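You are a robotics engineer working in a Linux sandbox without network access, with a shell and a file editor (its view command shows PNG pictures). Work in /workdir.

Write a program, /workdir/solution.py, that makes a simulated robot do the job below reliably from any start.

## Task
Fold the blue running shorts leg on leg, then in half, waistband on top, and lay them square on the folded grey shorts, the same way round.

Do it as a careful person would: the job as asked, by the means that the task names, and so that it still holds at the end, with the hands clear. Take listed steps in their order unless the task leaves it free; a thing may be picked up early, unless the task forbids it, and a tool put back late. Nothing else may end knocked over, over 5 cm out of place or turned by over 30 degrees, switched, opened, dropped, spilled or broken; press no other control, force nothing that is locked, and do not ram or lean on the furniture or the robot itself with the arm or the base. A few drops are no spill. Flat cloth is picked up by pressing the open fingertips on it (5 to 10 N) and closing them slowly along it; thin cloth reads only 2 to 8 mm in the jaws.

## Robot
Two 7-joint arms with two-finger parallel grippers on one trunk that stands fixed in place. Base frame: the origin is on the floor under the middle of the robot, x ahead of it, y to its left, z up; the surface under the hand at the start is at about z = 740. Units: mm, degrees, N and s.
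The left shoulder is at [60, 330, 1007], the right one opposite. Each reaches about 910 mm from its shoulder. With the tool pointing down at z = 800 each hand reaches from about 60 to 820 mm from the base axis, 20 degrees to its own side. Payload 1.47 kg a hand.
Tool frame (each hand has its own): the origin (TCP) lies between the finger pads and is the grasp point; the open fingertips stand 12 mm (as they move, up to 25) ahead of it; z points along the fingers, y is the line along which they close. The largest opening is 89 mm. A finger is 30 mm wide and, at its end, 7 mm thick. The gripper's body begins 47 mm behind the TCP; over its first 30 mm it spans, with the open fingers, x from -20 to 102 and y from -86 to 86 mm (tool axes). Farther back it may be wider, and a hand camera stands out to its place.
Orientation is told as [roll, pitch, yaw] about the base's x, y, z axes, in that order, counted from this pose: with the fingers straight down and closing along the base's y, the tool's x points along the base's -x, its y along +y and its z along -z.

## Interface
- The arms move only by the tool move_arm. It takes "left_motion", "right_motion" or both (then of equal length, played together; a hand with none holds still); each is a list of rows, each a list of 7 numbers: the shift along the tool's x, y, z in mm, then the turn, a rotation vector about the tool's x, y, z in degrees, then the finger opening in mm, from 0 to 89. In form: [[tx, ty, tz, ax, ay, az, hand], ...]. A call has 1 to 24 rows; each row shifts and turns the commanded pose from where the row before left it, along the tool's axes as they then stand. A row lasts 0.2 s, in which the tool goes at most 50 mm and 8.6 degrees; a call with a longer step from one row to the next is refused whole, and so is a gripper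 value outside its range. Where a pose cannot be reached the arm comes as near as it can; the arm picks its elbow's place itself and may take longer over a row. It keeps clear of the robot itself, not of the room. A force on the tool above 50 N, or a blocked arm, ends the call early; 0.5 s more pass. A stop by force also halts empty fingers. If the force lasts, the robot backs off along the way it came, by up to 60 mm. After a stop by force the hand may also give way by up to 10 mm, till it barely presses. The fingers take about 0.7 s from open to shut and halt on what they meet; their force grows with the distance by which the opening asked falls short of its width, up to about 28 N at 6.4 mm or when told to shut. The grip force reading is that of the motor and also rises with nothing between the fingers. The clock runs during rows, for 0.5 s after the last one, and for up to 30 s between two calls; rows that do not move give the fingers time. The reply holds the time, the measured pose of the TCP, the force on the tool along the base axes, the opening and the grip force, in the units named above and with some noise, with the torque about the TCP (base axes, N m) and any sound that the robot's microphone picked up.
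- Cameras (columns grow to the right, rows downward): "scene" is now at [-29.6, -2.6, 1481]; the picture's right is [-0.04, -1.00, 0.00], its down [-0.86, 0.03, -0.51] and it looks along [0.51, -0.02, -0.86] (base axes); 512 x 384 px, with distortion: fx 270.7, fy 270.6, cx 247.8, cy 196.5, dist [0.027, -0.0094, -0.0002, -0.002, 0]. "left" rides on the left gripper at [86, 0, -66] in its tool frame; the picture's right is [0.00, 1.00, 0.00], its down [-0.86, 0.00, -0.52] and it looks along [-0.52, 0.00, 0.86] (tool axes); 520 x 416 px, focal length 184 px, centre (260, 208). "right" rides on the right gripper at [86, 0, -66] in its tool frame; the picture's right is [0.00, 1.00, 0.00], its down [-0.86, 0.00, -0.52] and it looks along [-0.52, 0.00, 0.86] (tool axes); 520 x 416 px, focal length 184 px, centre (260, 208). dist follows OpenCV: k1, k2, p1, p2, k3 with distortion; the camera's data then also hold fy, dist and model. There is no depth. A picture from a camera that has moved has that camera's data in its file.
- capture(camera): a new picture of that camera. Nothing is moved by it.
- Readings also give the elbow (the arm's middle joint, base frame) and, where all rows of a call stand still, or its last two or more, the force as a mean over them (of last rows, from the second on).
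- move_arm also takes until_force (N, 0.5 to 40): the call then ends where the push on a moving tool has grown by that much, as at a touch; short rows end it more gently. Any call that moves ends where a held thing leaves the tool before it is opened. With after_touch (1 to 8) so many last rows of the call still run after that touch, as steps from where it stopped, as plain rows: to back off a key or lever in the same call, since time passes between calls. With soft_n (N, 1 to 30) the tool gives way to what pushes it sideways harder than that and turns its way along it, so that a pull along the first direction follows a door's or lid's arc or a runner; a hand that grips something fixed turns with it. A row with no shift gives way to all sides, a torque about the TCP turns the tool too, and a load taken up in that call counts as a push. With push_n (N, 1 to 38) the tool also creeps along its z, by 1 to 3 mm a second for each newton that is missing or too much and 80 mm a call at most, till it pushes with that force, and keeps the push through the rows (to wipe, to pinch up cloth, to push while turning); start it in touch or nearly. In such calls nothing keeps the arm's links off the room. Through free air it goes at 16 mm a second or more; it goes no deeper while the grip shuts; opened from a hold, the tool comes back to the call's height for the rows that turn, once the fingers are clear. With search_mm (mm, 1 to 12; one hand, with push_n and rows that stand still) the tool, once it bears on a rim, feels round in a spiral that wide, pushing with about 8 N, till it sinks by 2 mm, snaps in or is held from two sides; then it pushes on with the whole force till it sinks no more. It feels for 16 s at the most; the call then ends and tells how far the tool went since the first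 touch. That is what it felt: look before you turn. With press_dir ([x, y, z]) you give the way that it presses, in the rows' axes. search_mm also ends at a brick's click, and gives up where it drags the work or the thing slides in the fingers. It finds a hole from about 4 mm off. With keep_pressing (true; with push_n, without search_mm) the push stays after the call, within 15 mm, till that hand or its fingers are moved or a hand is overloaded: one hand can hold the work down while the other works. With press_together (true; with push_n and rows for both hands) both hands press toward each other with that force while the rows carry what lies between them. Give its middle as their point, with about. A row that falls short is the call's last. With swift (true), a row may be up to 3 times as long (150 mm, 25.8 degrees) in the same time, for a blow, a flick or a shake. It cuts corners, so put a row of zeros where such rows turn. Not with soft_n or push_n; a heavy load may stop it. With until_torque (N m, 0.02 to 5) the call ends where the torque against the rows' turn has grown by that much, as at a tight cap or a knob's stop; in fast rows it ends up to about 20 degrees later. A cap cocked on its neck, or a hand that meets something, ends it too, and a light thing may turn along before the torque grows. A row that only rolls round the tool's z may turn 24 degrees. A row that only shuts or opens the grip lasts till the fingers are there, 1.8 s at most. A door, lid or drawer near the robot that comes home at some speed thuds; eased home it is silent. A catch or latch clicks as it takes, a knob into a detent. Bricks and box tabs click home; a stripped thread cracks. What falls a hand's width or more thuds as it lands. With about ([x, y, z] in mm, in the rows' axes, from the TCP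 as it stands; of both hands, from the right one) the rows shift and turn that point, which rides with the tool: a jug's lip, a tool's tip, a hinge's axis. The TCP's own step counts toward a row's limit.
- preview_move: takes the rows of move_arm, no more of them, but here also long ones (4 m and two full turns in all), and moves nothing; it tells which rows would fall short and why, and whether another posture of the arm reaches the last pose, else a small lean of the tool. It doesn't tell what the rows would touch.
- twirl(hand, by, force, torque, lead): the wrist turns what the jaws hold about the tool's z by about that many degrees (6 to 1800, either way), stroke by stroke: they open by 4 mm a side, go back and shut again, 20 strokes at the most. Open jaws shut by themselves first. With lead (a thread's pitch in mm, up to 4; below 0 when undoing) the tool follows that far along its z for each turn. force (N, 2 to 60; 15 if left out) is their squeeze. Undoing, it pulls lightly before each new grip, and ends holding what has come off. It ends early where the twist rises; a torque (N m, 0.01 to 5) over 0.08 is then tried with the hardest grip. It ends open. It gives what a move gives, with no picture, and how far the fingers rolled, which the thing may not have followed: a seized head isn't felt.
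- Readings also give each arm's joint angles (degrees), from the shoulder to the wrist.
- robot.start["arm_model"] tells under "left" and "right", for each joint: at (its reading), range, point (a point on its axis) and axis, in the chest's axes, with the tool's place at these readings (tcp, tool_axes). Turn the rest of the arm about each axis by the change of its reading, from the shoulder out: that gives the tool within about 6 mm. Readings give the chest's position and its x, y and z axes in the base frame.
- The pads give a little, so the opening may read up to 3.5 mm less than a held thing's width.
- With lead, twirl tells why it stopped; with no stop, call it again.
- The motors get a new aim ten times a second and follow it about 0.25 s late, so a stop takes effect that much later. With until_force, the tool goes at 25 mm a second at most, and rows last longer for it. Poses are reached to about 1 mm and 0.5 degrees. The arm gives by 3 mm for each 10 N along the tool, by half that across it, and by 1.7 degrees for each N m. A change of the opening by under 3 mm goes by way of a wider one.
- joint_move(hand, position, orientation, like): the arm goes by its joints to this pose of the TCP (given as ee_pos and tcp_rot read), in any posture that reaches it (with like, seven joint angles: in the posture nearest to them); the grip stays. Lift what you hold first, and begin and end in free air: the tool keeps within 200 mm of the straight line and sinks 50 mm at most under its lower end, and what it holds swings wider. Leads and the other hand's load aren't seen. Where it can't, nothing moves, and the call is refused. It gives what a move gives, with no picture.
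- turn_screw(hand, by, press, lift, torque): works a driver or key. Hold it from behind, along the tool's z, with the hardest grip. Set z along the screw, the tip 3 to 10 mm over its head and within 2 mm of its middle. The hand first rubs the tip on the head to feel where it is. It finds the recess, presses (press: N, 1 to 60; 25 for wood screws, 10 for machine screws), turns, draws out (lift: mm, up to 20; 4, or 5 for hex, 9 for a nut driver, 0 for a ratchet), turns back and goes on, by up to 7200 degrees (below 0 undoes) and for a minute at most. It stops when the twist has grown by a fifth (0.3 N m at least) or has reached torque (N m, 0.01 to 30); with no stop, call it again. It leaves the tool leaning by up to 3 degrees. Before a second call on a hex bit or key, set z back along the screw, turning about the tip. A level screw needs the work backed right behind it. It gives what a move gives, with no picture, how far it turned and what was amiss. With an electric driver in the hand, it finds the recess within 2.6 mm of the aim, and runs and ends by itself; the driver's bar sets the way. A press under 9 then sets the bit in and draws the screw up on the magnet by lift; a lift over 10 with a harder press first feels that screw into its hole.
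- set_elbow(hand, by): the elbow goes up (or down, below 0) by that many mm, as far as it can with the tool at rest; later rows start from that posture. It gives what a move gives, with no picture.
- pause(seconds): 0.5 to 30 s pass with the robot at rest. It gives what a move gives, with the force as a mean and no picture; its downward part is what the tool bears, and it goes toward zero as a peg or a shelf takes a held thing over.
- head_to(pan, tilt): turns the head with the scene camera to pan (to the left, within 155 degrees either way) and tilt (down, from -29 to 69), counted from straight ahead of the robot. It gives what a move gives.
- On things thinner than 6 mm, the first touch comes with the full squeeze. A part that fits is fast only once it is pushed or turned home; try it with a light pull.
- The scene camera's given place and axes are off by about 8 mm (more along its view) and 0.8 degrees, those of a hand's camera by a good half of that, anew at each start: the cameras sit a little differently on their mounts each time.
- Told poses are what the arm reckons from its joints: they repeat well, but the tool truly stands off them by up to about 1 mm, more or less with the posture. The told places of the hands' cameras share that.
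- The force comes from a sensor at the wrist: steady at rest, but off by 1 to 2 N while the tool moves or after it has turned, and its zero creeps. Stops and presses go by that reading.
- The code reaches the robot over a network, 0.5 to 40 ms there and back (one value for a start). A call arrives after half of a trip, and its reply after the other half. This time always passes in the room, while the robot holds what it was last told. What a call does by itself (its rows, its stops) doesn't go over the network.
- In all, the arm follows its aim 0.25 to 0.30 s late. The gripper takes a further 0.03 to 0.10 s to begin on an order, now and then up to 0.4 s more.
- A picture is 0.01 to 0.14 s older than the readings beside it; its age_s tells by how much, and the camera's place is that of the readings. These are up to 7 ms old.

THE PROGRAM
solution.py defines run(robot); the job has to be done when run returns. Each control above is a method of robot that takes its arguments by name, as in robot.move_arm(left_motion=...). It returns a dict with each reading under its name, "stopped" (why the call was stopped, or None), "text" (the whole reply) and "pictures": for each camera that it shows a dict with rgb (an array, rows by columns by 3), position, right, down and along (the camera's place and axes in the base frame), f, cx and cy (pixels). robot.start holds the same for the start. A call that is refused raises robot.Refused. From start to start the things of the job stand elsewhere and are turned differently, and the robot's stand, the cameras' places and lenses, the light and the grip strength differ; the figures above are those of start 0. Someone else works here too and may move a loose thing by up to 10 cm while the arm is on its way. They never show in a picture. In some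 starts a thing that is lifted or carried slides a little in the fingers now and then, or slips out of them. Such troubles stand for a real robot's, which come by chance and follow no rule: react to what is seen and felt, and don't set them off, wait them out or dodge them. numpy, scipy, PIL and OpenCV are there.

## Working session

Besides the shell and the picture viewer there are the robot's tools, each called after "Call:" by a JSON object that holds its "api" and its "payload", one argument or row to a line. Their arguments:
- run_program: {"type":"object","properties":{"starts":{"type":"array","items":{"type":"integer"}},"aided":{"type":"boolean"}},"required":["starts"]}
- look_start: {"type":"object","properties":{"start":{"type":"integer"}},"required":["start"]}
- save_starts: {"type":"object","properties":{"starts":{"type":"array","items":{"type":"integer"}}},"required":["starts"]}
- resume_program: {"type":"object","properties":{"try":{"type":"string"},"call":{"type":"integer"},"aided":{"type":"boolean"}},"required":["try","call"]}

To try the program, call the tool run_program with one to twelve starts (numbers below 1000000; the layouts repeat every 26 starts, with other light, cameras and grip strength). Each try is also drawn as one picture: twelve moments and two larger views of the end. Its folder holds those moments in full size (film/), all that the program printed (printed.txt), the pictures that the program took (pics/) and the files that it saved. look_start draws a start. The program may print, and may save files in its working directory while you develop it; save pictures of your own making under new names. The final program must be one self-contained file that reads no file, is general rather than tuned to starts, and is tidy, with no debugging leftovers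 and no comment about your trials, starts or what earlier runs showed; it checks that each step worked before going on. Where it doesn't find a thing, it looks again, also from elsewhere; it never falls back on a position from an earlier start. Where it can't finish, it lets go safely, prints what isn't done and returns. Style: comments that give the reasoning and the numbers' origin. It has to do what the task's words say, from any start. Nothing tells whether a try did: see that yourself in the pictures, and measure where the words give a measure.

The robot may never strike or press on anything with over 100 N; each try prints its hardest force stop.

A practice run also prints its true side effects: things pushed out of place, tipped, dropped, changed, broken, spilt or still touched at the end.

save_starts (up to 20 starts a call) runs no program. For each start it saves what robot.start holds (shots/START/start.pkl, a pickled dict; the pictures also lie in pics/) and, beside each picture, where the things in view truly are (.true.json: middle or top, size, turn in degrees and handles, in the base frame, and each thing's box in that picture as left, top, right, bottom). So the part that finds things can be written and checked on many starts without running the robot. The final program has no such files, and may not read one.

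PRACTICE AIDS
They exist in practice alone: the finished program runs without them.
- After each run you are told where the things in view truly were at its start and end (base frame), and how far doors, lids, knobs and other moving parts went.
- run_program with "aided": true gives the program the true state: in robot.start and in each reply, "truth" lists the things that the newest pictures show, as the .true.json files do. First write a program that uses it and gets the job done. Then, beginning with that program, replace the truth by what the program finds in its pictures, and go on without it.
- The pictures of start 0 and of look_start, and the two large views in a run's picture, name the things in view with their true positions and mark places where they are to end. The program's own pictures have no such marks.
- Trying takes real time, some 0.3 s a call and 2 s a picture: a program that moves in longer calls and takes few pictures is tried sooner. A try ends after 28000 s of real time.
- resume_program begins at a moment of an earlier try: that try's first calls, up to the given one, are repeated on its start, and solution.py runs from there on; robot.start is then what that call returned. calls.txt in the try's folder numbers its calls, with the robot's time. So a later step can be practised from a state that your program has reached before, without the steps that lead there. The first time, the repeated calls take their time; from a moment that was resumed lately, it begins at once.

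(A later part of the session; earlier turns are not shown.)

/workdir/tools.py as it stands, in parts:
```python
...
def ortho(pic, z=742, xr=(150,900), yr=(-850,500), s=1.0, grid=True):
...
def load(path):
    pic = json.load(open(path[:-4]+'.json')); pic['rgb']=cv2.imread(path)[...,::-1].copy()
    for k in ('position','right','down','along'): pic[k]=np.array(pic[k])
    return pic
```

View /workdir/pics/m.png

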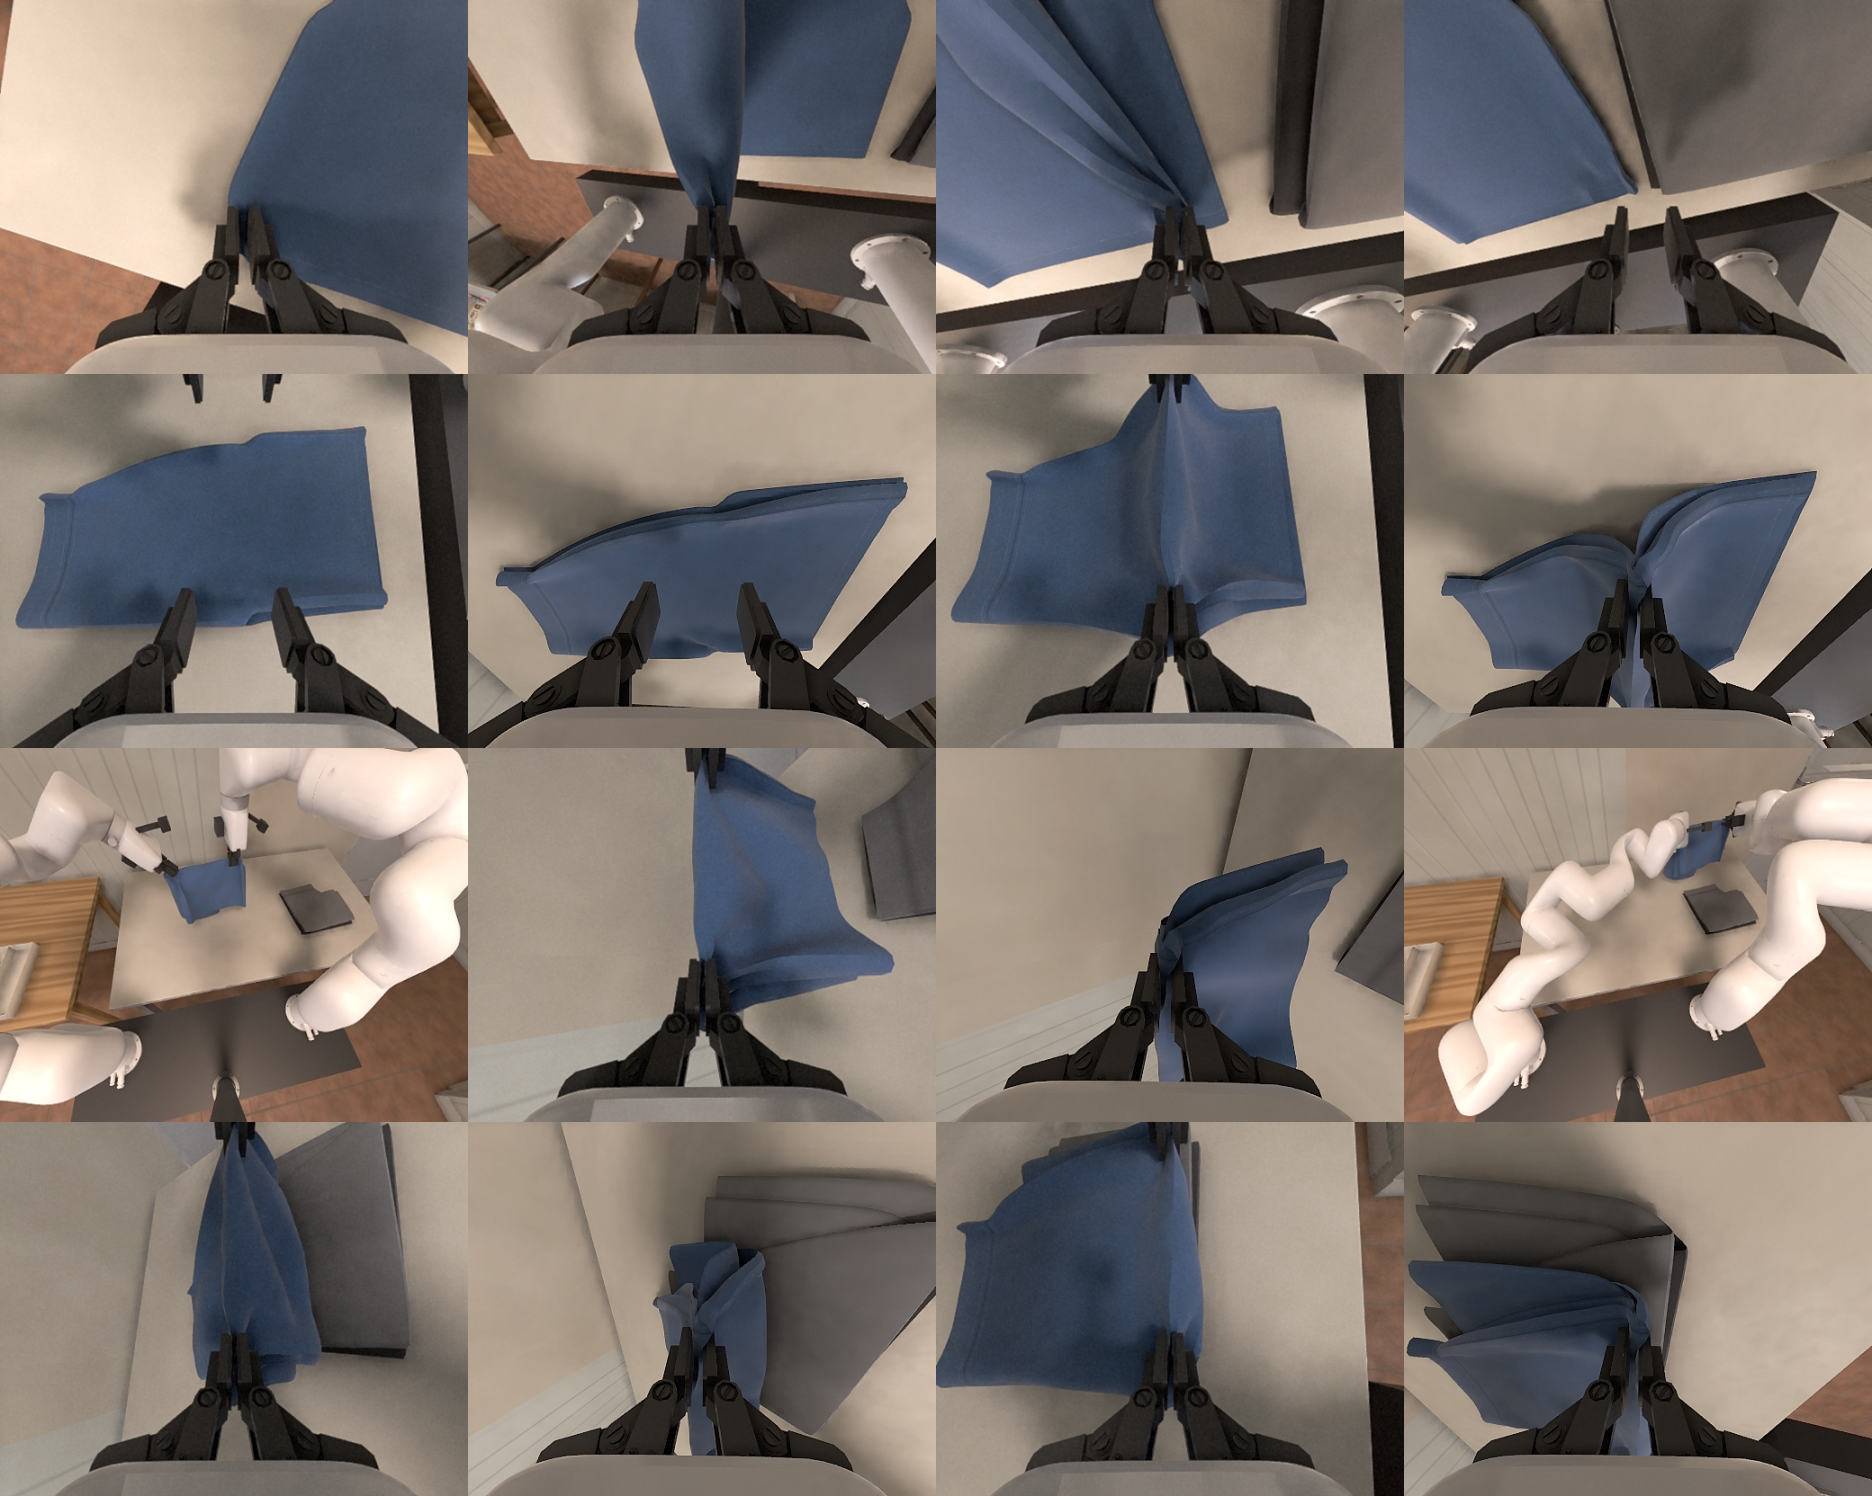

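```bash
cd /workdir; python3 - <<'E'
from tools import *
ims=[]
for n in ('006_right','029_right','033_right','038_right','045_right'):
    p=load(f'runs/013_start8/pics/{n}.png'); im=ortho(p,750,(200,600),(-500,-120),1); cv2.putText(im,n,(100,40),0,.6,(0,255,255),2); ims.append(im)
cv2.imwrite('pics/m.png',np.hstack(ims))
E
grep -E '^(19|20|21) ' -A1 runs/013_start8/log.txt | cut -c1-250
```

```text
19 move_arm  push_n=7 53s t 39.4 l [710, 310, 768] [0, 0, -178] F[-1.5, -2.0, 7.1] o7.0 q[2, 48, 0, 79, 0, 52, 3] 
      T [[260, 400, 766], [276, -202, 744], [748, -55, 745], [726, 312, 751]] top 776 neck [736, 144, 742]
20 capture left 1s
## line [500.4 137.7] 2.88 [500.4 137.7] 217.75 277.13 161.0
21 move_arm  10s t 41.0 l [709, 303, 805] [0, 0, -177] F[-0.7, -0.1, -0.7] o6.1 q[2, 46, 0, 78, 0, 57, 6] r [285, 380, 832] [-33, 11, -162] F[1.0, 0.3, 0.3] o3.8 q[36, 58, 45, 84, -46, 22, 72] 
      T [[262, 386, 813], [276, -202, 745], [748, -55, 745], [725, 306, 787]] top 824 neck [736, 144, 742]
```

View /workdir/pics/m.png

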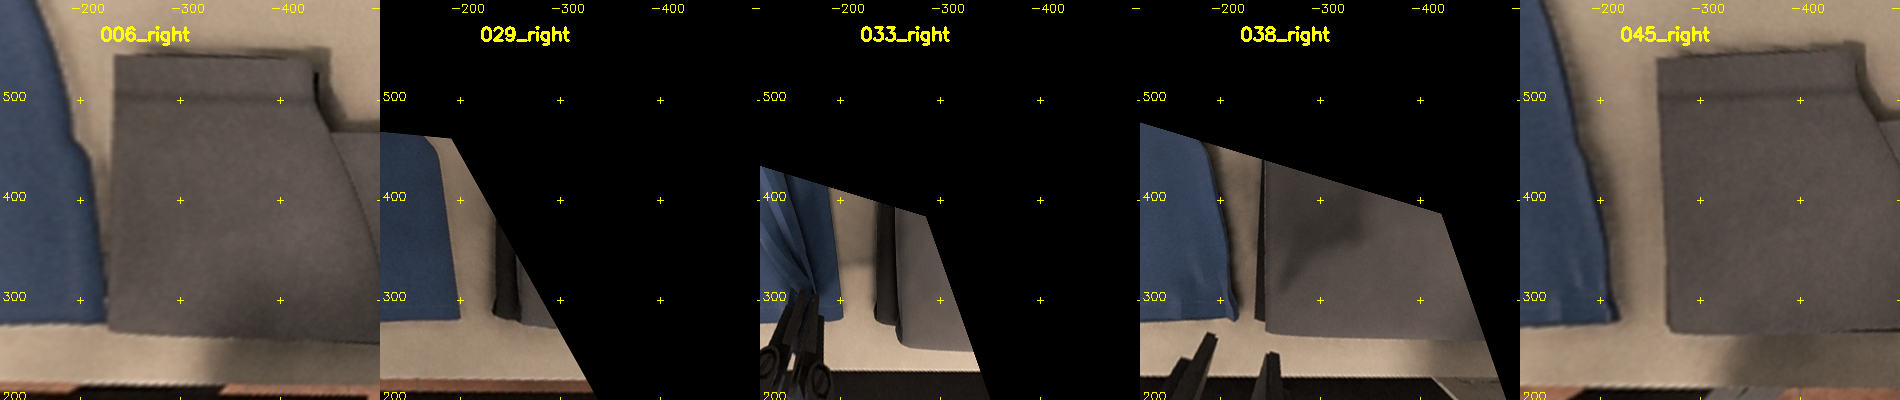

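```bash
cd /workdir && cat build.sh && cat src/a_base.py
```

```text
#!/bin/bash
# build.sh 'python statements that override constants'
cd /workdir
( cat src/a_base.py src/b_eyes.py src/c_job.py dev/model.py src/z_dev.py; echo "STOP=0; PEEK=True"; echo "$1" ) > solution.py
python3 -c "import ast;ast.parse(open('solution.py').read())"
"""Fold the blue shorts leg on leg, then in half, and lay them on the grey ones.

Lengths are in mm, angles in degrees, forces in N, all in the base frame.
"""
import cv2
import numpy as np
from scipy import ndimage, optimize
from scipy.spatial.transform import Rotation

HANDS = ("left", "right")
TABLE = 740.0                       # height of the table top, as the task gives it
UP = np.array([0.0, 0.0, 1.0])
DOWN = np.diag([-1.0, 1.0, -1.0])   # tool axes (columns) at roll, pitch and yaw 0


class Unfinished(Exception):
    """A step did not work; the text says which."""


# ------------------------------------------------------------------ geometry

def turn(vector):
    return Rotation.from_rotvec(vector, degrees=True).as_matrix()


def tool(yaw, lean=0.0, toward=0.0):
    """Tool axes: fingers down and turned by yaw, then leant to point toward a bearing."""
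    b = np.radians(toward)
    return turn(lean * np.array([np.sin(b), -np.cos(b), 0])) @ turn(yaw * UP) @ DOWN


def grip_pose(point, axes, corner=0):
    """The TCP pose that puts the nearly shut fingertips at a point.

    The tips stand 25 mm ahead of the TCP and are 30 mm wide; a leaning hand
    touches with one of their corners (+1: the one on the camera's side).
    """
    return np.asarray(point, float) - axes @ [15.0 * corner, 0, 25], axes


def bearing(vector):
    return np.degrees(np.arctan2(vector[1], vector[0]))


class Frame:
    """Axes on the table: s runs toward the waistband, t to the left of that."""

    def __init__(self, origin, angle):
        self.origin = np.array(origin[:2], float)
        self.angle = (angle + 180) % 360 - 180
        self.axes = turn(angle * UP)[:2, :2]

    def at(self, s, t, z):
        return np.append(self.origin + self.axes @ [s, t], z)

    def local(self, points):
        return (np.asarray(points)[..., :2] - self.origin) @ self.axes

    def world(self, points):
        return self.origin + np.asarray(points) @ self.axes.T

    def moved(self, s, t, angle=0.0):
        return Frame(self.at(s, t, 0), self.angle + angle)


# ---------------------------------------------------------------------- arms

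class Arm:
    """Kinematics of one arm, from the model that the robot hands over."""

    def __init__(self, start, hand):
        model = start["arm_model"][hand]
        chest = np.array(start["chest axes"], float).T
        place = np.array(start["chest position"], float)
        self.side = 1 if hand == "left" else -1
        self.shoulder = np.array([60.0, 330.0 * self.side, 1007.0])
        self.at, self.range = np.array(model["at"]), np.array(model["range"])
        self.axis = np.array(model["axis"]) @ chest.T
        self.axis /= np.linalg.norm(self.axis, axis=1)[:, None]
        self.point = np.array(model["point"]) @ chest.T + place
        self.tcp = chest @ model["tcp"] + place
        self.axes = chest @ np.array(model["tool_axes"]).T

    def forward(self, joints):
        rot, shift, points, axes = np.eye(3), np.zeros(3), [], []
        for axis, point, angle in zip(self.axis, self.point, joints - self.at):
            points.append(rot @ point + shift)
            axes.append(rot @ axis)
            step = turn(axis * angle)
            shift, rot = rot @ (point - step @ point) + shift, rot @ step
        return rot @ self.tcp + shift, rot @ self.axes, np.array(points), np.array(axes)

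    def posture(self, pose):
        """Joint angles for a pose with the elbow straight up (third joint at 0).

        That posture leaves the shoulder and the wrist far from their limits for
        the rows that follow. Damped least squares; 300 mm weigh as one radian.
        """
        best = None
        for roll in (-120, 0, 120):
            joints = np.array([-self.side * bearing(pose[0] - self.shoulder), 20, 0, 90, 0, 70, roll])
            for _ in range(60):
                tcp, rot, points, axes = self.forward(joints)
                error = np.r_[(pose[0] - tcp) / 300, Rotation.from_matrix(pose[1] @ rot.T).as_rotvec(),
                              -0.1 * np.radians(joints[2])]
                jac = np.vstack([np.cross(axes, tcp - points).T / 300, axes.T, 0.1 * np.eye(7)[2]])
                step = np.degrees(np.linalg.solve(jac.T @ jac + 1e-3 * np.eye(7), jac.T @ error))
                joints = np.clip(joints + step / max(1, np.abs(step).max() / 15),
                                 self.range[:, 0] + 2, self.range[:, 1] - 2)
                if np.abs(step).max() < 0.05:
                    break
            cost = np.linalg.norm(error) + 1e-5 * abs(joints[6])
            if best is None or cost < best[0]:
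                best = cost, joints
        return best[1]

    def slack(self, pose):
        """How much farther the arm could stretch at a pose (below 0: out of reach).

        In the arm's model the wrist's middle joint lies 247 mm behind the TCP and
        76 mm to its side, and at most 649 mm from the shoulder.
        """
        along = pose[1][:, 2]
        way = pose[0] - 247 * along - self.shoulder
        ahead = way @ along
        return 649 - np.hypot(ahead, np.linalg.norm(way - ahead * along) - 76)


class Hands:
    """Moves both hands through poses (TCP, axes) given in the base frame."""

    def __init__(self, robot):
        self.robot = robot
        self.arms = {hand: Arm(robot.start, hand) for hand in HANDS}
        self.reading = robot.start
        self.asked = {hand: min(89.0, self.opening(hand)) for hand in HANDS}

    def pose(self, hand):
        rot = Rotation.from_euler("xyz", self.reading[hand + "_tcp_rot"], degrees=True)
        return np.array(self.reading[hand + "_ee_pos"], float), rot.as_matrix() @ DOWN

    def opening(self, hand):
        return float(self.reading[hand + "_opening"])

    def holds(self, hand):
        """Shut fingers read 0 when empty and 2 mm or more on the cloth."""
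        return self.asked[hand] == 0 and self.opening(hand) > 1.0

    def rows(self, paths, step, swivel=7.5, least=1):
        """Rows that take each hand along its list of poses, all in step."""
        rows = {hand: [] for hand in paths}
        tracks = {hand: [self.pose(hand)] + list(path) for hand, path in paths.items()}
        for i in range(len(next(iter(paths.values())))):
            legs = {hand: (track[i][1], track[i + 1][0] - track[i][0],
                           Rotation.from_matrix(track[i][1].T @ track[i + 1][1]).as_rotvec(degrees=True))
                    for hand, track in tracks.items()}
            count = int(np.ceil(max(max(least, np.linalg.norm(shift) / step, np.linalg.norm(rot) / swivel)
                                    for _, shift, rot in legs.values())))
            for hand, (axes, shift, rot) in legs.items():
                for k in range(count):
                    local = (axes @ turn(rot * k / count)).T @ shift / count
                    rows[hand].append([*local.tolist(), *(rot / count).tolist(), self.asked[hand]])
        return rows

    def play(self, rows, **options):
        """Send rows, 24 to a call; tells whether all of them ran."""
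        for i in range(0, len(next(iter(rows.values()))), 24):
            self.reading = self.robot.move_arm(
                **{hand + "_motion": rows[hand][i:i + 24] for hand in rows}, **options)
            if self.reading["stopped"] or "out of reach" in self.reading["text"]:
                return False
        return True

    def move(self, step=40, **paths):
        """Follow the paths at up to step mm a row; tells whether they were completed."""
        return self.play(self.rows(paths, step))

    def reaches(self, **paths):
        rows = self.rows(paths, 4000, 179)
        reply = self.robot.preview_move(**{hand + "_motion": rows[hand] for hand in rows})
        return "every row is in reach" in reply["text"]

    def fingers(self, opening, hands, count=3, **options):
        """Take the fingers evenly to an opening in so many rows."""
        rows = {hand: [[0.0] * 6 + [float(np.clip(width, 0, 89))]
                       for width in np.linspace(self.opening(hand), opening, count + 1)[1:]]
                for hand in hands}
        self.asked.update({hand: float(opening) for hand in hands})
        return self.play(rows, **options)

    def swing(self, hand, pose):
        """Take an empty hand to a pose in free air, in the elbow-up posture."""
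        def by_joints(goal):
            angles = Rotation.from_matrix(goal[1] @ DOWN.T).as_euler("xyz", degrees=True)
            try:
                self.reading = self.robot.joint_move(
                    hand=hand, position=goal[0].tolist(), orientation=angles.tolist(),
                    like=self.arms[hand].posture(goal).tolist())
            except self.robot.Refused:
                return False
            return np.linalg.norm(self.pose(hand)[0] - goal[0]) < 10

        if by_joints(pose):
            return
        # The planner may find no way for a long move, so offer it shorter ones.
        for share, height in ((0.5, 1000), (0.25, 1080), (0.75, 950)):
            place = self.pose(hand)[0] * (1 - share) + pose[0] * share
            way = np.array([max(place[0], 400), place[1], height])
            if by_joints((way, pose[1])) and by_joints(pose):
                return
        if not (self.reaches(**{hand: [pose]}) and self.move(**{hand: [pose]})):
            raise Unfinished(f"the {hand} hand found no way to {np.round(pose[0])}")

    def pinch(self, **poses):
        """Pinch up the cloth at poses whose fingertips lie on the surface below it.

        Each hand feels its way down, then presses with 7 N (the middle of the 5 to
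        10 N that the task advises) while its fingers shut by about 8 mm a row.
        """
        self.move(**{hand: [(place + 26 * UP, axes)] for hand, (place, axes) in poses.items()})
        for hand, (place, axes) in poses.items():
            self.play(self.rows({hand: [(place - 12 * UP, axes)]}, 10), until_force=4)
        # Cloth that springs aside between the fingers can end the call early.
        for _ in range(4):
            widest = max(self.opening(hand) for hand in poses)
            if self.fingers(0, poses, max(2, round(widest / 8)), push_n=7):
                break
        return all(self.holds(hand) for hand in poses)
```

```bash
cd /workdir && cat src/b_eyes.py
```

```text
# -------------------------------------------------------------------- vision

class View:
    """One picture, with what is needed to lay it out on a level plane."""

    def __init__(self, picture, place, axes, blue_from, opening):
        self.picture, self.place, self.axes = picture, place, axes
        rgb = cv2.GaussianBlur(picture["rgb"].astype(np.float32), (0, 0), 0.7) + 8
        self.blueness = np.log(rgb[..., 2] / rgb[..., 0]) - blue_from
        self.light = np.log(rgb.mean(2))
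        self.clear = np.ones(self.light.shape, np.float32)
        if opening is not None:
            # A hand's own fingers and body, outlined in its pictures with 10 px to spare.
            tip = 0.92 * opening + 30
            for side in (-1, 1):
                finger = [(max(0, 0.7 * opening - 12), 220), (tip, 220), (tip + 170, 370), (260, 400),
                          (260, 416), (0, 416), (0, 355), (max(0, 0.7 * opening - 12), 355)]
                cv2.fillPoly(self.clear, [np.int32([(260 + side * u, v) for u, v in finger])], 0)

    def pixels(self, points):
        local = (points - self.place) @ self.axes.T
        depth = np.maximum(local[..., 2], 1.0)
        x, y = local[..., 0] / depth, local[..., 1] / depth
        r2 = x * x + y * y
        if self.picture.get("dist") is not None:
            k1, k2, p1, p2, k3 = self.picture["dist"]
            gain = 1 + r2 * (k1 + r2 * (k2 + r2 * k3))
            x, y = (x * gain + 2 * p1 * x * y + p2 * (r2 + 2 * x * x),
                    y * gain + p1 * (r2 + 2 * y * y) + 2 * p2 * x * y)
        u = self.picture["cx"] + self.picture["f"] * x
        v = self.picture["cy"] + self.picture.get("fy", self.picture["f"]) * y
        ahead = r2 < 3.5  # the lens model only holds out to the picture's corners
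        return np.where(ahead, u, -9).astype(np.float32), np.where(ahead, v, -9).astype(np.float32)


class Map:
    """A view laid out on the plane at height z, in a square round a frame's origin."""

    def __init__(self, view, frame, z, reach, cell=2.0):
        self.frame, self.cell = frame, cell
        self.ticks = np.arange(-reach, reach + cell / 2, cell)
        self.grid = np.stack(np.meshgrid(self.ticks, self.ticks, indexing="ij"), -1)
        u, v = view.pixels(np.dstack([frame.world(self.grid), np.full(self.grid.shape[:2], z)]))
        self.seen = cv2.remap(view.clear, u, v, cv2.INTER_LINEAR) > 0.99
        self.light = cv2.remap(view.light, u, v, cv2.INTER_LINEAR)
        self.blue = self.seen & (cv2.remap(view.blueness, u, v, cv2.INTER_LINEAR) > 0)

    def cloth(self):
        """Mask of the largest blue patch, or None if there is none of 30 cm2."""
        labels, count = ndimage.label(ndimage.binary_opening(self.blue, iterations=1))
        sizes = np.bincount(labels.ravel(), minlength=2)[1:]
        if sizes.max() * self.cell ** 2 < 3000:
            return None
        return ndimage.binary_fill_holes(labels == 1 + sizes.argmax())

    def outline(self, mask):
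        """The rim of a mask as (s, t) points, and which of them are true edges and not
        just the border of what the camera sees."""
        rims, _ = cv2.findContours(mask.astype(np.uint8), cv2.RETR_EXTERNAL, cv2.CHAIN_APPROX_NONE)
        cols, rows = max(rims, key=len)[:, 0].T
        return self.grid[rows, cols], ndimage.binary_erosion(self.seen, iterations=3)[rows, cols]


class Eyes:
    """Takes pictures, with each hand camera's mounting error taken out."""

    def __init__(self, robot, hands):
        self.robot, self.hands = robot, hands
        self.mount = {}       # hand -> (shift along the camera's axes, roll, quality of the fit)
        self.blue_from = {}   # camera -> log(blue / red) above which a pixel is blue cloth

    def look(self, camera):
        picture = self.robot.capture(camera=camera)["pictures"][camera]
        place = np.array(picture["position"], float)
        axes = np.array([picture[name] for name in ("right", "down", "along")], float)
        opening = None
        if camera in HANDS:
            opening = self.hands.opening(camera)
            if opening > 87 and self.mount.get(camera, (0, 0, 0))[2] < 0.85:
                fit = self.fit_mount(picture, place, axes, self.hands.pose(camera))
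                if fit[2] > self.mount.get(camera, (0, 0, 0.55))[2]:
                    self.mount[camera] = fit
            shift, roll, _ = self.mount.get(camera, (np.zeros(3), 0.0, 0))
            place, axes = place + shift @ axes, turn(roll * UP) @ axes
        if camera not in self.blue_from:
            # Whatever the colour cast, the cloth reads about 0.6 above the table and 0.4
            # above white and grey things, so the limit is put 0.28 under the cloth's value.
            values = View(picture, place, axes, 0, None).blueness
            if (values > 0.22).sum() > 2000:
                self.blue_from[camera] = np.median(values[values > 0.22]) - 0.28
        return View(picture, place, axes, self.blue_from.get(camera, 0.2), opening)

    @staticmethod
    def fit_mount(picture, place, axes, pose):
        """Shift and roll of a hand camera, from where it sees its own wide-open fingertips.

        The tips' outline follows from their given size: 30 mm wide, 7 mm thick, 89 mm
        apart and 12 mm ahead of the TCP. They are darker than all that lies behind them.
        """
        points, normals = [], []
        for side in (-1, 1):
            corners = np.array([(15, 51.5, -2), (15, 51.5, 12), (15, 44.5, 12), (-15, 44.5, 12),
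                                (-15, 44.5, -16)]) * [1, side, 1]
            corners = (corners @ pose[1].T + pose[0] - place) @ axes.T
            for a, b, count in zip(corners, corners[1:], (6, 6, 14, 14)):
                way = b[:2] / b[2] - a[:2] / a[2]
                points.extend(a + np.linspace(0.15, 0.85, count)[:, None] * (b - a))
                normals.extend([side * np.array([-way[1], way[0]]) / np.linalg.norm(way)] * count)
        points, normals = np.array(points), np.array(normals)
        light = np.log(cv2.GaussianBlur(picture["rgb"].max(2).astype(np.float32), (0, 0), 0.8) + 10)

        def contrast(shift, roll, gap):
            local = (points - shift[..., None, :]) @ turn(roll * UP).T
            uv = local[..., :2] / local[..., 2:] * picture["f"] + [picture["cx"], picture["cy"]]
            outer, inner = (ndimage.map_coordinates(light, [p[..., 1], p[..., 0]], order=1)
                            for p in (uv + gap * normals, uv - gap * normals))
            return np.tanh(2 * (outer - inner)).mean(-1)

        # The task puts the error at about 4 mm; three times that is searched.
        shifts = np.stack(np.meshgrid(*[np.arange(-12, 12.1, 2)] * 3), -1).reshape(-1, 3)
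        first = np.append(shifts[contrast(shifts, 0, 2.5).argmax()], 0)
        fit = optimize.minimize(
            lambda x: -contrast(x[:3], x[3], 1.2), first, method="Nelder-Mead",
            options={"initial_simplex": first + np.vstack([np.zeros(4), np.diag([1, 1, 1, 0.5])]),
                     "xatol": 0.03})
        return fit.x[:3], fit.x[3], -fit.fun


WORKSPACE = Frame((550, -150), 0)   # middle of what the two hands can reach on the table


def farthest(points, direction):
    return points[(points @ direction).argmax()]


class OpenShorts:
    """The shorts lying open: their frame and their four corners."""

    def __init__(self, hem, waist):
        self.hem, self.waist = hem, waist   # each: left corner, right corner
        self.frame = Frame((hem.mean(0) + waist.mean(0)) / 2, bearing(waist.mean(0) - hem.mean(0)))
        self.length = np.linalg.norm(waist.mean(0) - hem.mean(0))
        self.hem_half = np.linalg.norm(hem[0] - hem[1]) / 2
        self.waist_half = np.linalg.norm(waist[0] - waist[1]) / 2


def find_open(view):
    """The shorts if they lie open and in full view, else None."""
    chart = Map(view, WORKSPACE, TABLE + 5, 800)
    mask = chart.cloth()
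    if mask is None:
        return None
    rim, _ = chart.outline(mask)
    rim = WORKSPACE.world(rim)
    # The deepest dent in the outline is the gap between the legs; it points at the waist.
    hull = np.sort(cv2.convexHull(np.float32(rim), returnPoints=False)[:, 0])
    dents = []
    for i, j in zip(hull, np.append(hull[1:], hull[0] + len(rim))):
        part = rim[np.arange(i, j + 1) % len(rim)]
        edge = Frame(part[0], bearing(part[-1] - part[0]))
        depth = edge.local(part)[:, 1]
        deepest = depth[np.abs(depth).argmax()]
        dents.append((abs(deepest), edge.angle + 90 * np.sign(deepest)))
    depth, angle = max(dents)
    if depth < 100:
        return None
    frame = Frame(rim.mean(0), angle)
    local = frame.local(rim)
    shorts = OpenShorts(*(frame.world([farthest(local, (s, 1)), farthest(local, (s, -1))]) for s in (-1, 1.4)))
    # Open shorts are their own mirror image; a turned-over or hidden part spoils that.
    mask = Map(view, shorts.frame, TABLE + 5, 420).cloth()
    shorts.symmetry = (mask & mask[:, ::-1]).sum() / (mask | mask[:, ::-1]).sum()
    return shorts if shorts.symmetry > 0.9 else None


def find_corner(view, near, angle, direction, z, within=60):
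    """The cloth's corner that points in a direction (s, t), close to a place; else None."""
    chart = Map(view, Frame(near, angle), z, within + 30, 1.0)
    mask = chart.cloth()
    if mask is None:
        return None
    rim, real = chart.outline(mask)
    best = (rim @ direction).argmax()
    if not real[best] or np.linalg.norm(rim[best]) > within:
        return None
    return chart.frame.world(rim[best])


# Outline (s, t) of folded shorts about the middle of their bounding box, measured on the
# grey pair from above: centre fold, cross fold, side of the legs, hems, hip and waistband.
FOLDED = np.array([(136, 151), (-131, 155), (-140, -121), (-104, -142), (48, -154), (60, -63),
                   (92, -44), (134, -42)], float)
PILE_TOP = TABLE + 27   # two folded pairs


def find_pile(view, near=None):
    """The frame of the grey shorts and the share of their outline that was seen; else None.

    The outline is matched to steps from dark to light, which soft shadows do not make.
    """
    points, normals = [], []
    for a, b in zip(FOLDED, np.roll(FOLDED, -1, 0)):
        count = int(np.linalg.norm(b - a) / 5)
        points.extend(a + (np.arange(count)[:, None] + 0.5) / count * (b - a))
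        normals.extend([np.array([b[1] - a[1], a[0] - b[0]]) / np.linalg.norm(b - a)] * count)
    points, normals = np.array(points), np.array(normals)

    def steps(chart, blur):
        usable = ndimage.binary_erosion(chart.seen & ~chart.blue, iterations=2)
        slope = np.array(np.gradient(cv2.GaussianBlur(chart.light, (0, 0), blur))) * 2.5 * blur
        return np.float32(slope * usable / (np.hypot(*slope) + 0.25))

    chart = Map(view, near or WORKSPACE, PILE_TOP - 3, 360 if near else 800, 5.0)
    field, best = steps(chart, 1.2), (0, None)
    for angle in range(-40, 41, 4) if near else range(-180, 180, 4):
        rot = Frame((0, 0), angle)
        cells = tuple(np.int32(np.round(rot.world(points) / chart.cell)).T + 45)
        score = 0
        for layer, normal in zip(field, rot.axes @ normals.T):
            kernel = np.zeros((91, 91), np.float32)
            kernel[cells] = normal / len(points)
            score = score + cv2.filter2D(layer, -1, kernel, borderType=cv2.BORDER_CONSTANT)
        if score.max() > best[0]:
            best = score.max(), chart.frame.moved(*chart.grid.reshape(-1, 2)[score.argmax()], angle)
    if best[1] is None:
        return None
    # Cast shadows blur the open edges, so the fine fit rests on the two folded ones.
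    chart = Map(view, best[1], PILE_TOP - 3, 200, 1.0)
    folds = (normals[:, 1] > 0.9) | (normals[:, 0] < -0.9)
    fit = np.zeros(3)
    for blur in (6, 2):
        field = steps(chart, blur)

        def strength(x):
            frame = Frame(x[:2], x[2])
            return sum(ndimage.map_coordinates(layer, (frame.world(points) + 200).T, order=1) * normal
                       for layer, normal in zip(field, frame.axes @ normals.T))

        fit = optimize.minimize(
            lambda x: -strength(x)[folds].mean(), fit, method="Nelder-Mead",
            options={"initial_simplex": fit + np.vstack([np.zeros(3), np.diag([3, 3, 1])]), "xatol": 0.02}).x
    return best[1].moved(*fit), (strength(fit)[folds] > 0.25).mean(), best[0]


def fit_line(along, across):
    """Slope and offset of a straight edge; bulges on up to a third of it don't count."""
    keep = np.ones(len(along), bool)
    for _ in range(4):
        slope, offset = np.polyfit(along[keep], across[keep], 1)
        miss = np.abs(across - slope * along - offset)
        keep = miss <= np.percentile(miss, 67)
    return slope, offset


class Parcel:
    """Shorts that are folded once or twice. The frame lies in the corner of the
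    waistband's edge and the centre fold, so the cloth is at s < 0 and t < 0."""

    def __init__(self, view, guess, z):
        self.found = False
        chart = Map(view, guess, z, 460)
        mask = chart.cloth()
        if mask is None:
            return
        rim, real = chart.outline(mask)
        self.middle = guess.world(rim.mean(0))
        if real.mean() < 0.97:
            return
        rim, frame = guess.world(rim), guess
        for _ in range(2):
            s, t = frame.local(rim).T
            # The centre fold is straight from the waistband down to the crotch.
            side = (s < s.max() - 25) & (s > s.max() - 235) & (t > (t.max() + np.median(t)) / 2)
            if side.sum() < 40:
                return
            slope, offset = fit_line(s[side], t[side])
            frame = frame.moved(0, offset, np.degrees(np.arctan(slope)))
        s, t = frame.local(rim).T
        top = (t < -20) & (t > -160) & (s > s.max() - 60)
        if top.sum() < 30:
            return
        self.skew = np.degrees(np.arctan(fit_line(t[top], s[top])[0]))
        self.frame = frame.moved(np.median(s[top]), 0)
        self.rim = self.frame.local(rim)
        self.length, self.width = np.ptp(self.rim, axis=0)
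        self.area = mask.sum() * chart.cell ** 2
        self.found = True

    def across(self, s):
        """Left and right edge (t) at a place along the shorts."""
        cut = self.rim[np.abs(self.rim[:, 0] - s) < 12, 1]
        return cut.max(), cut.min()
```

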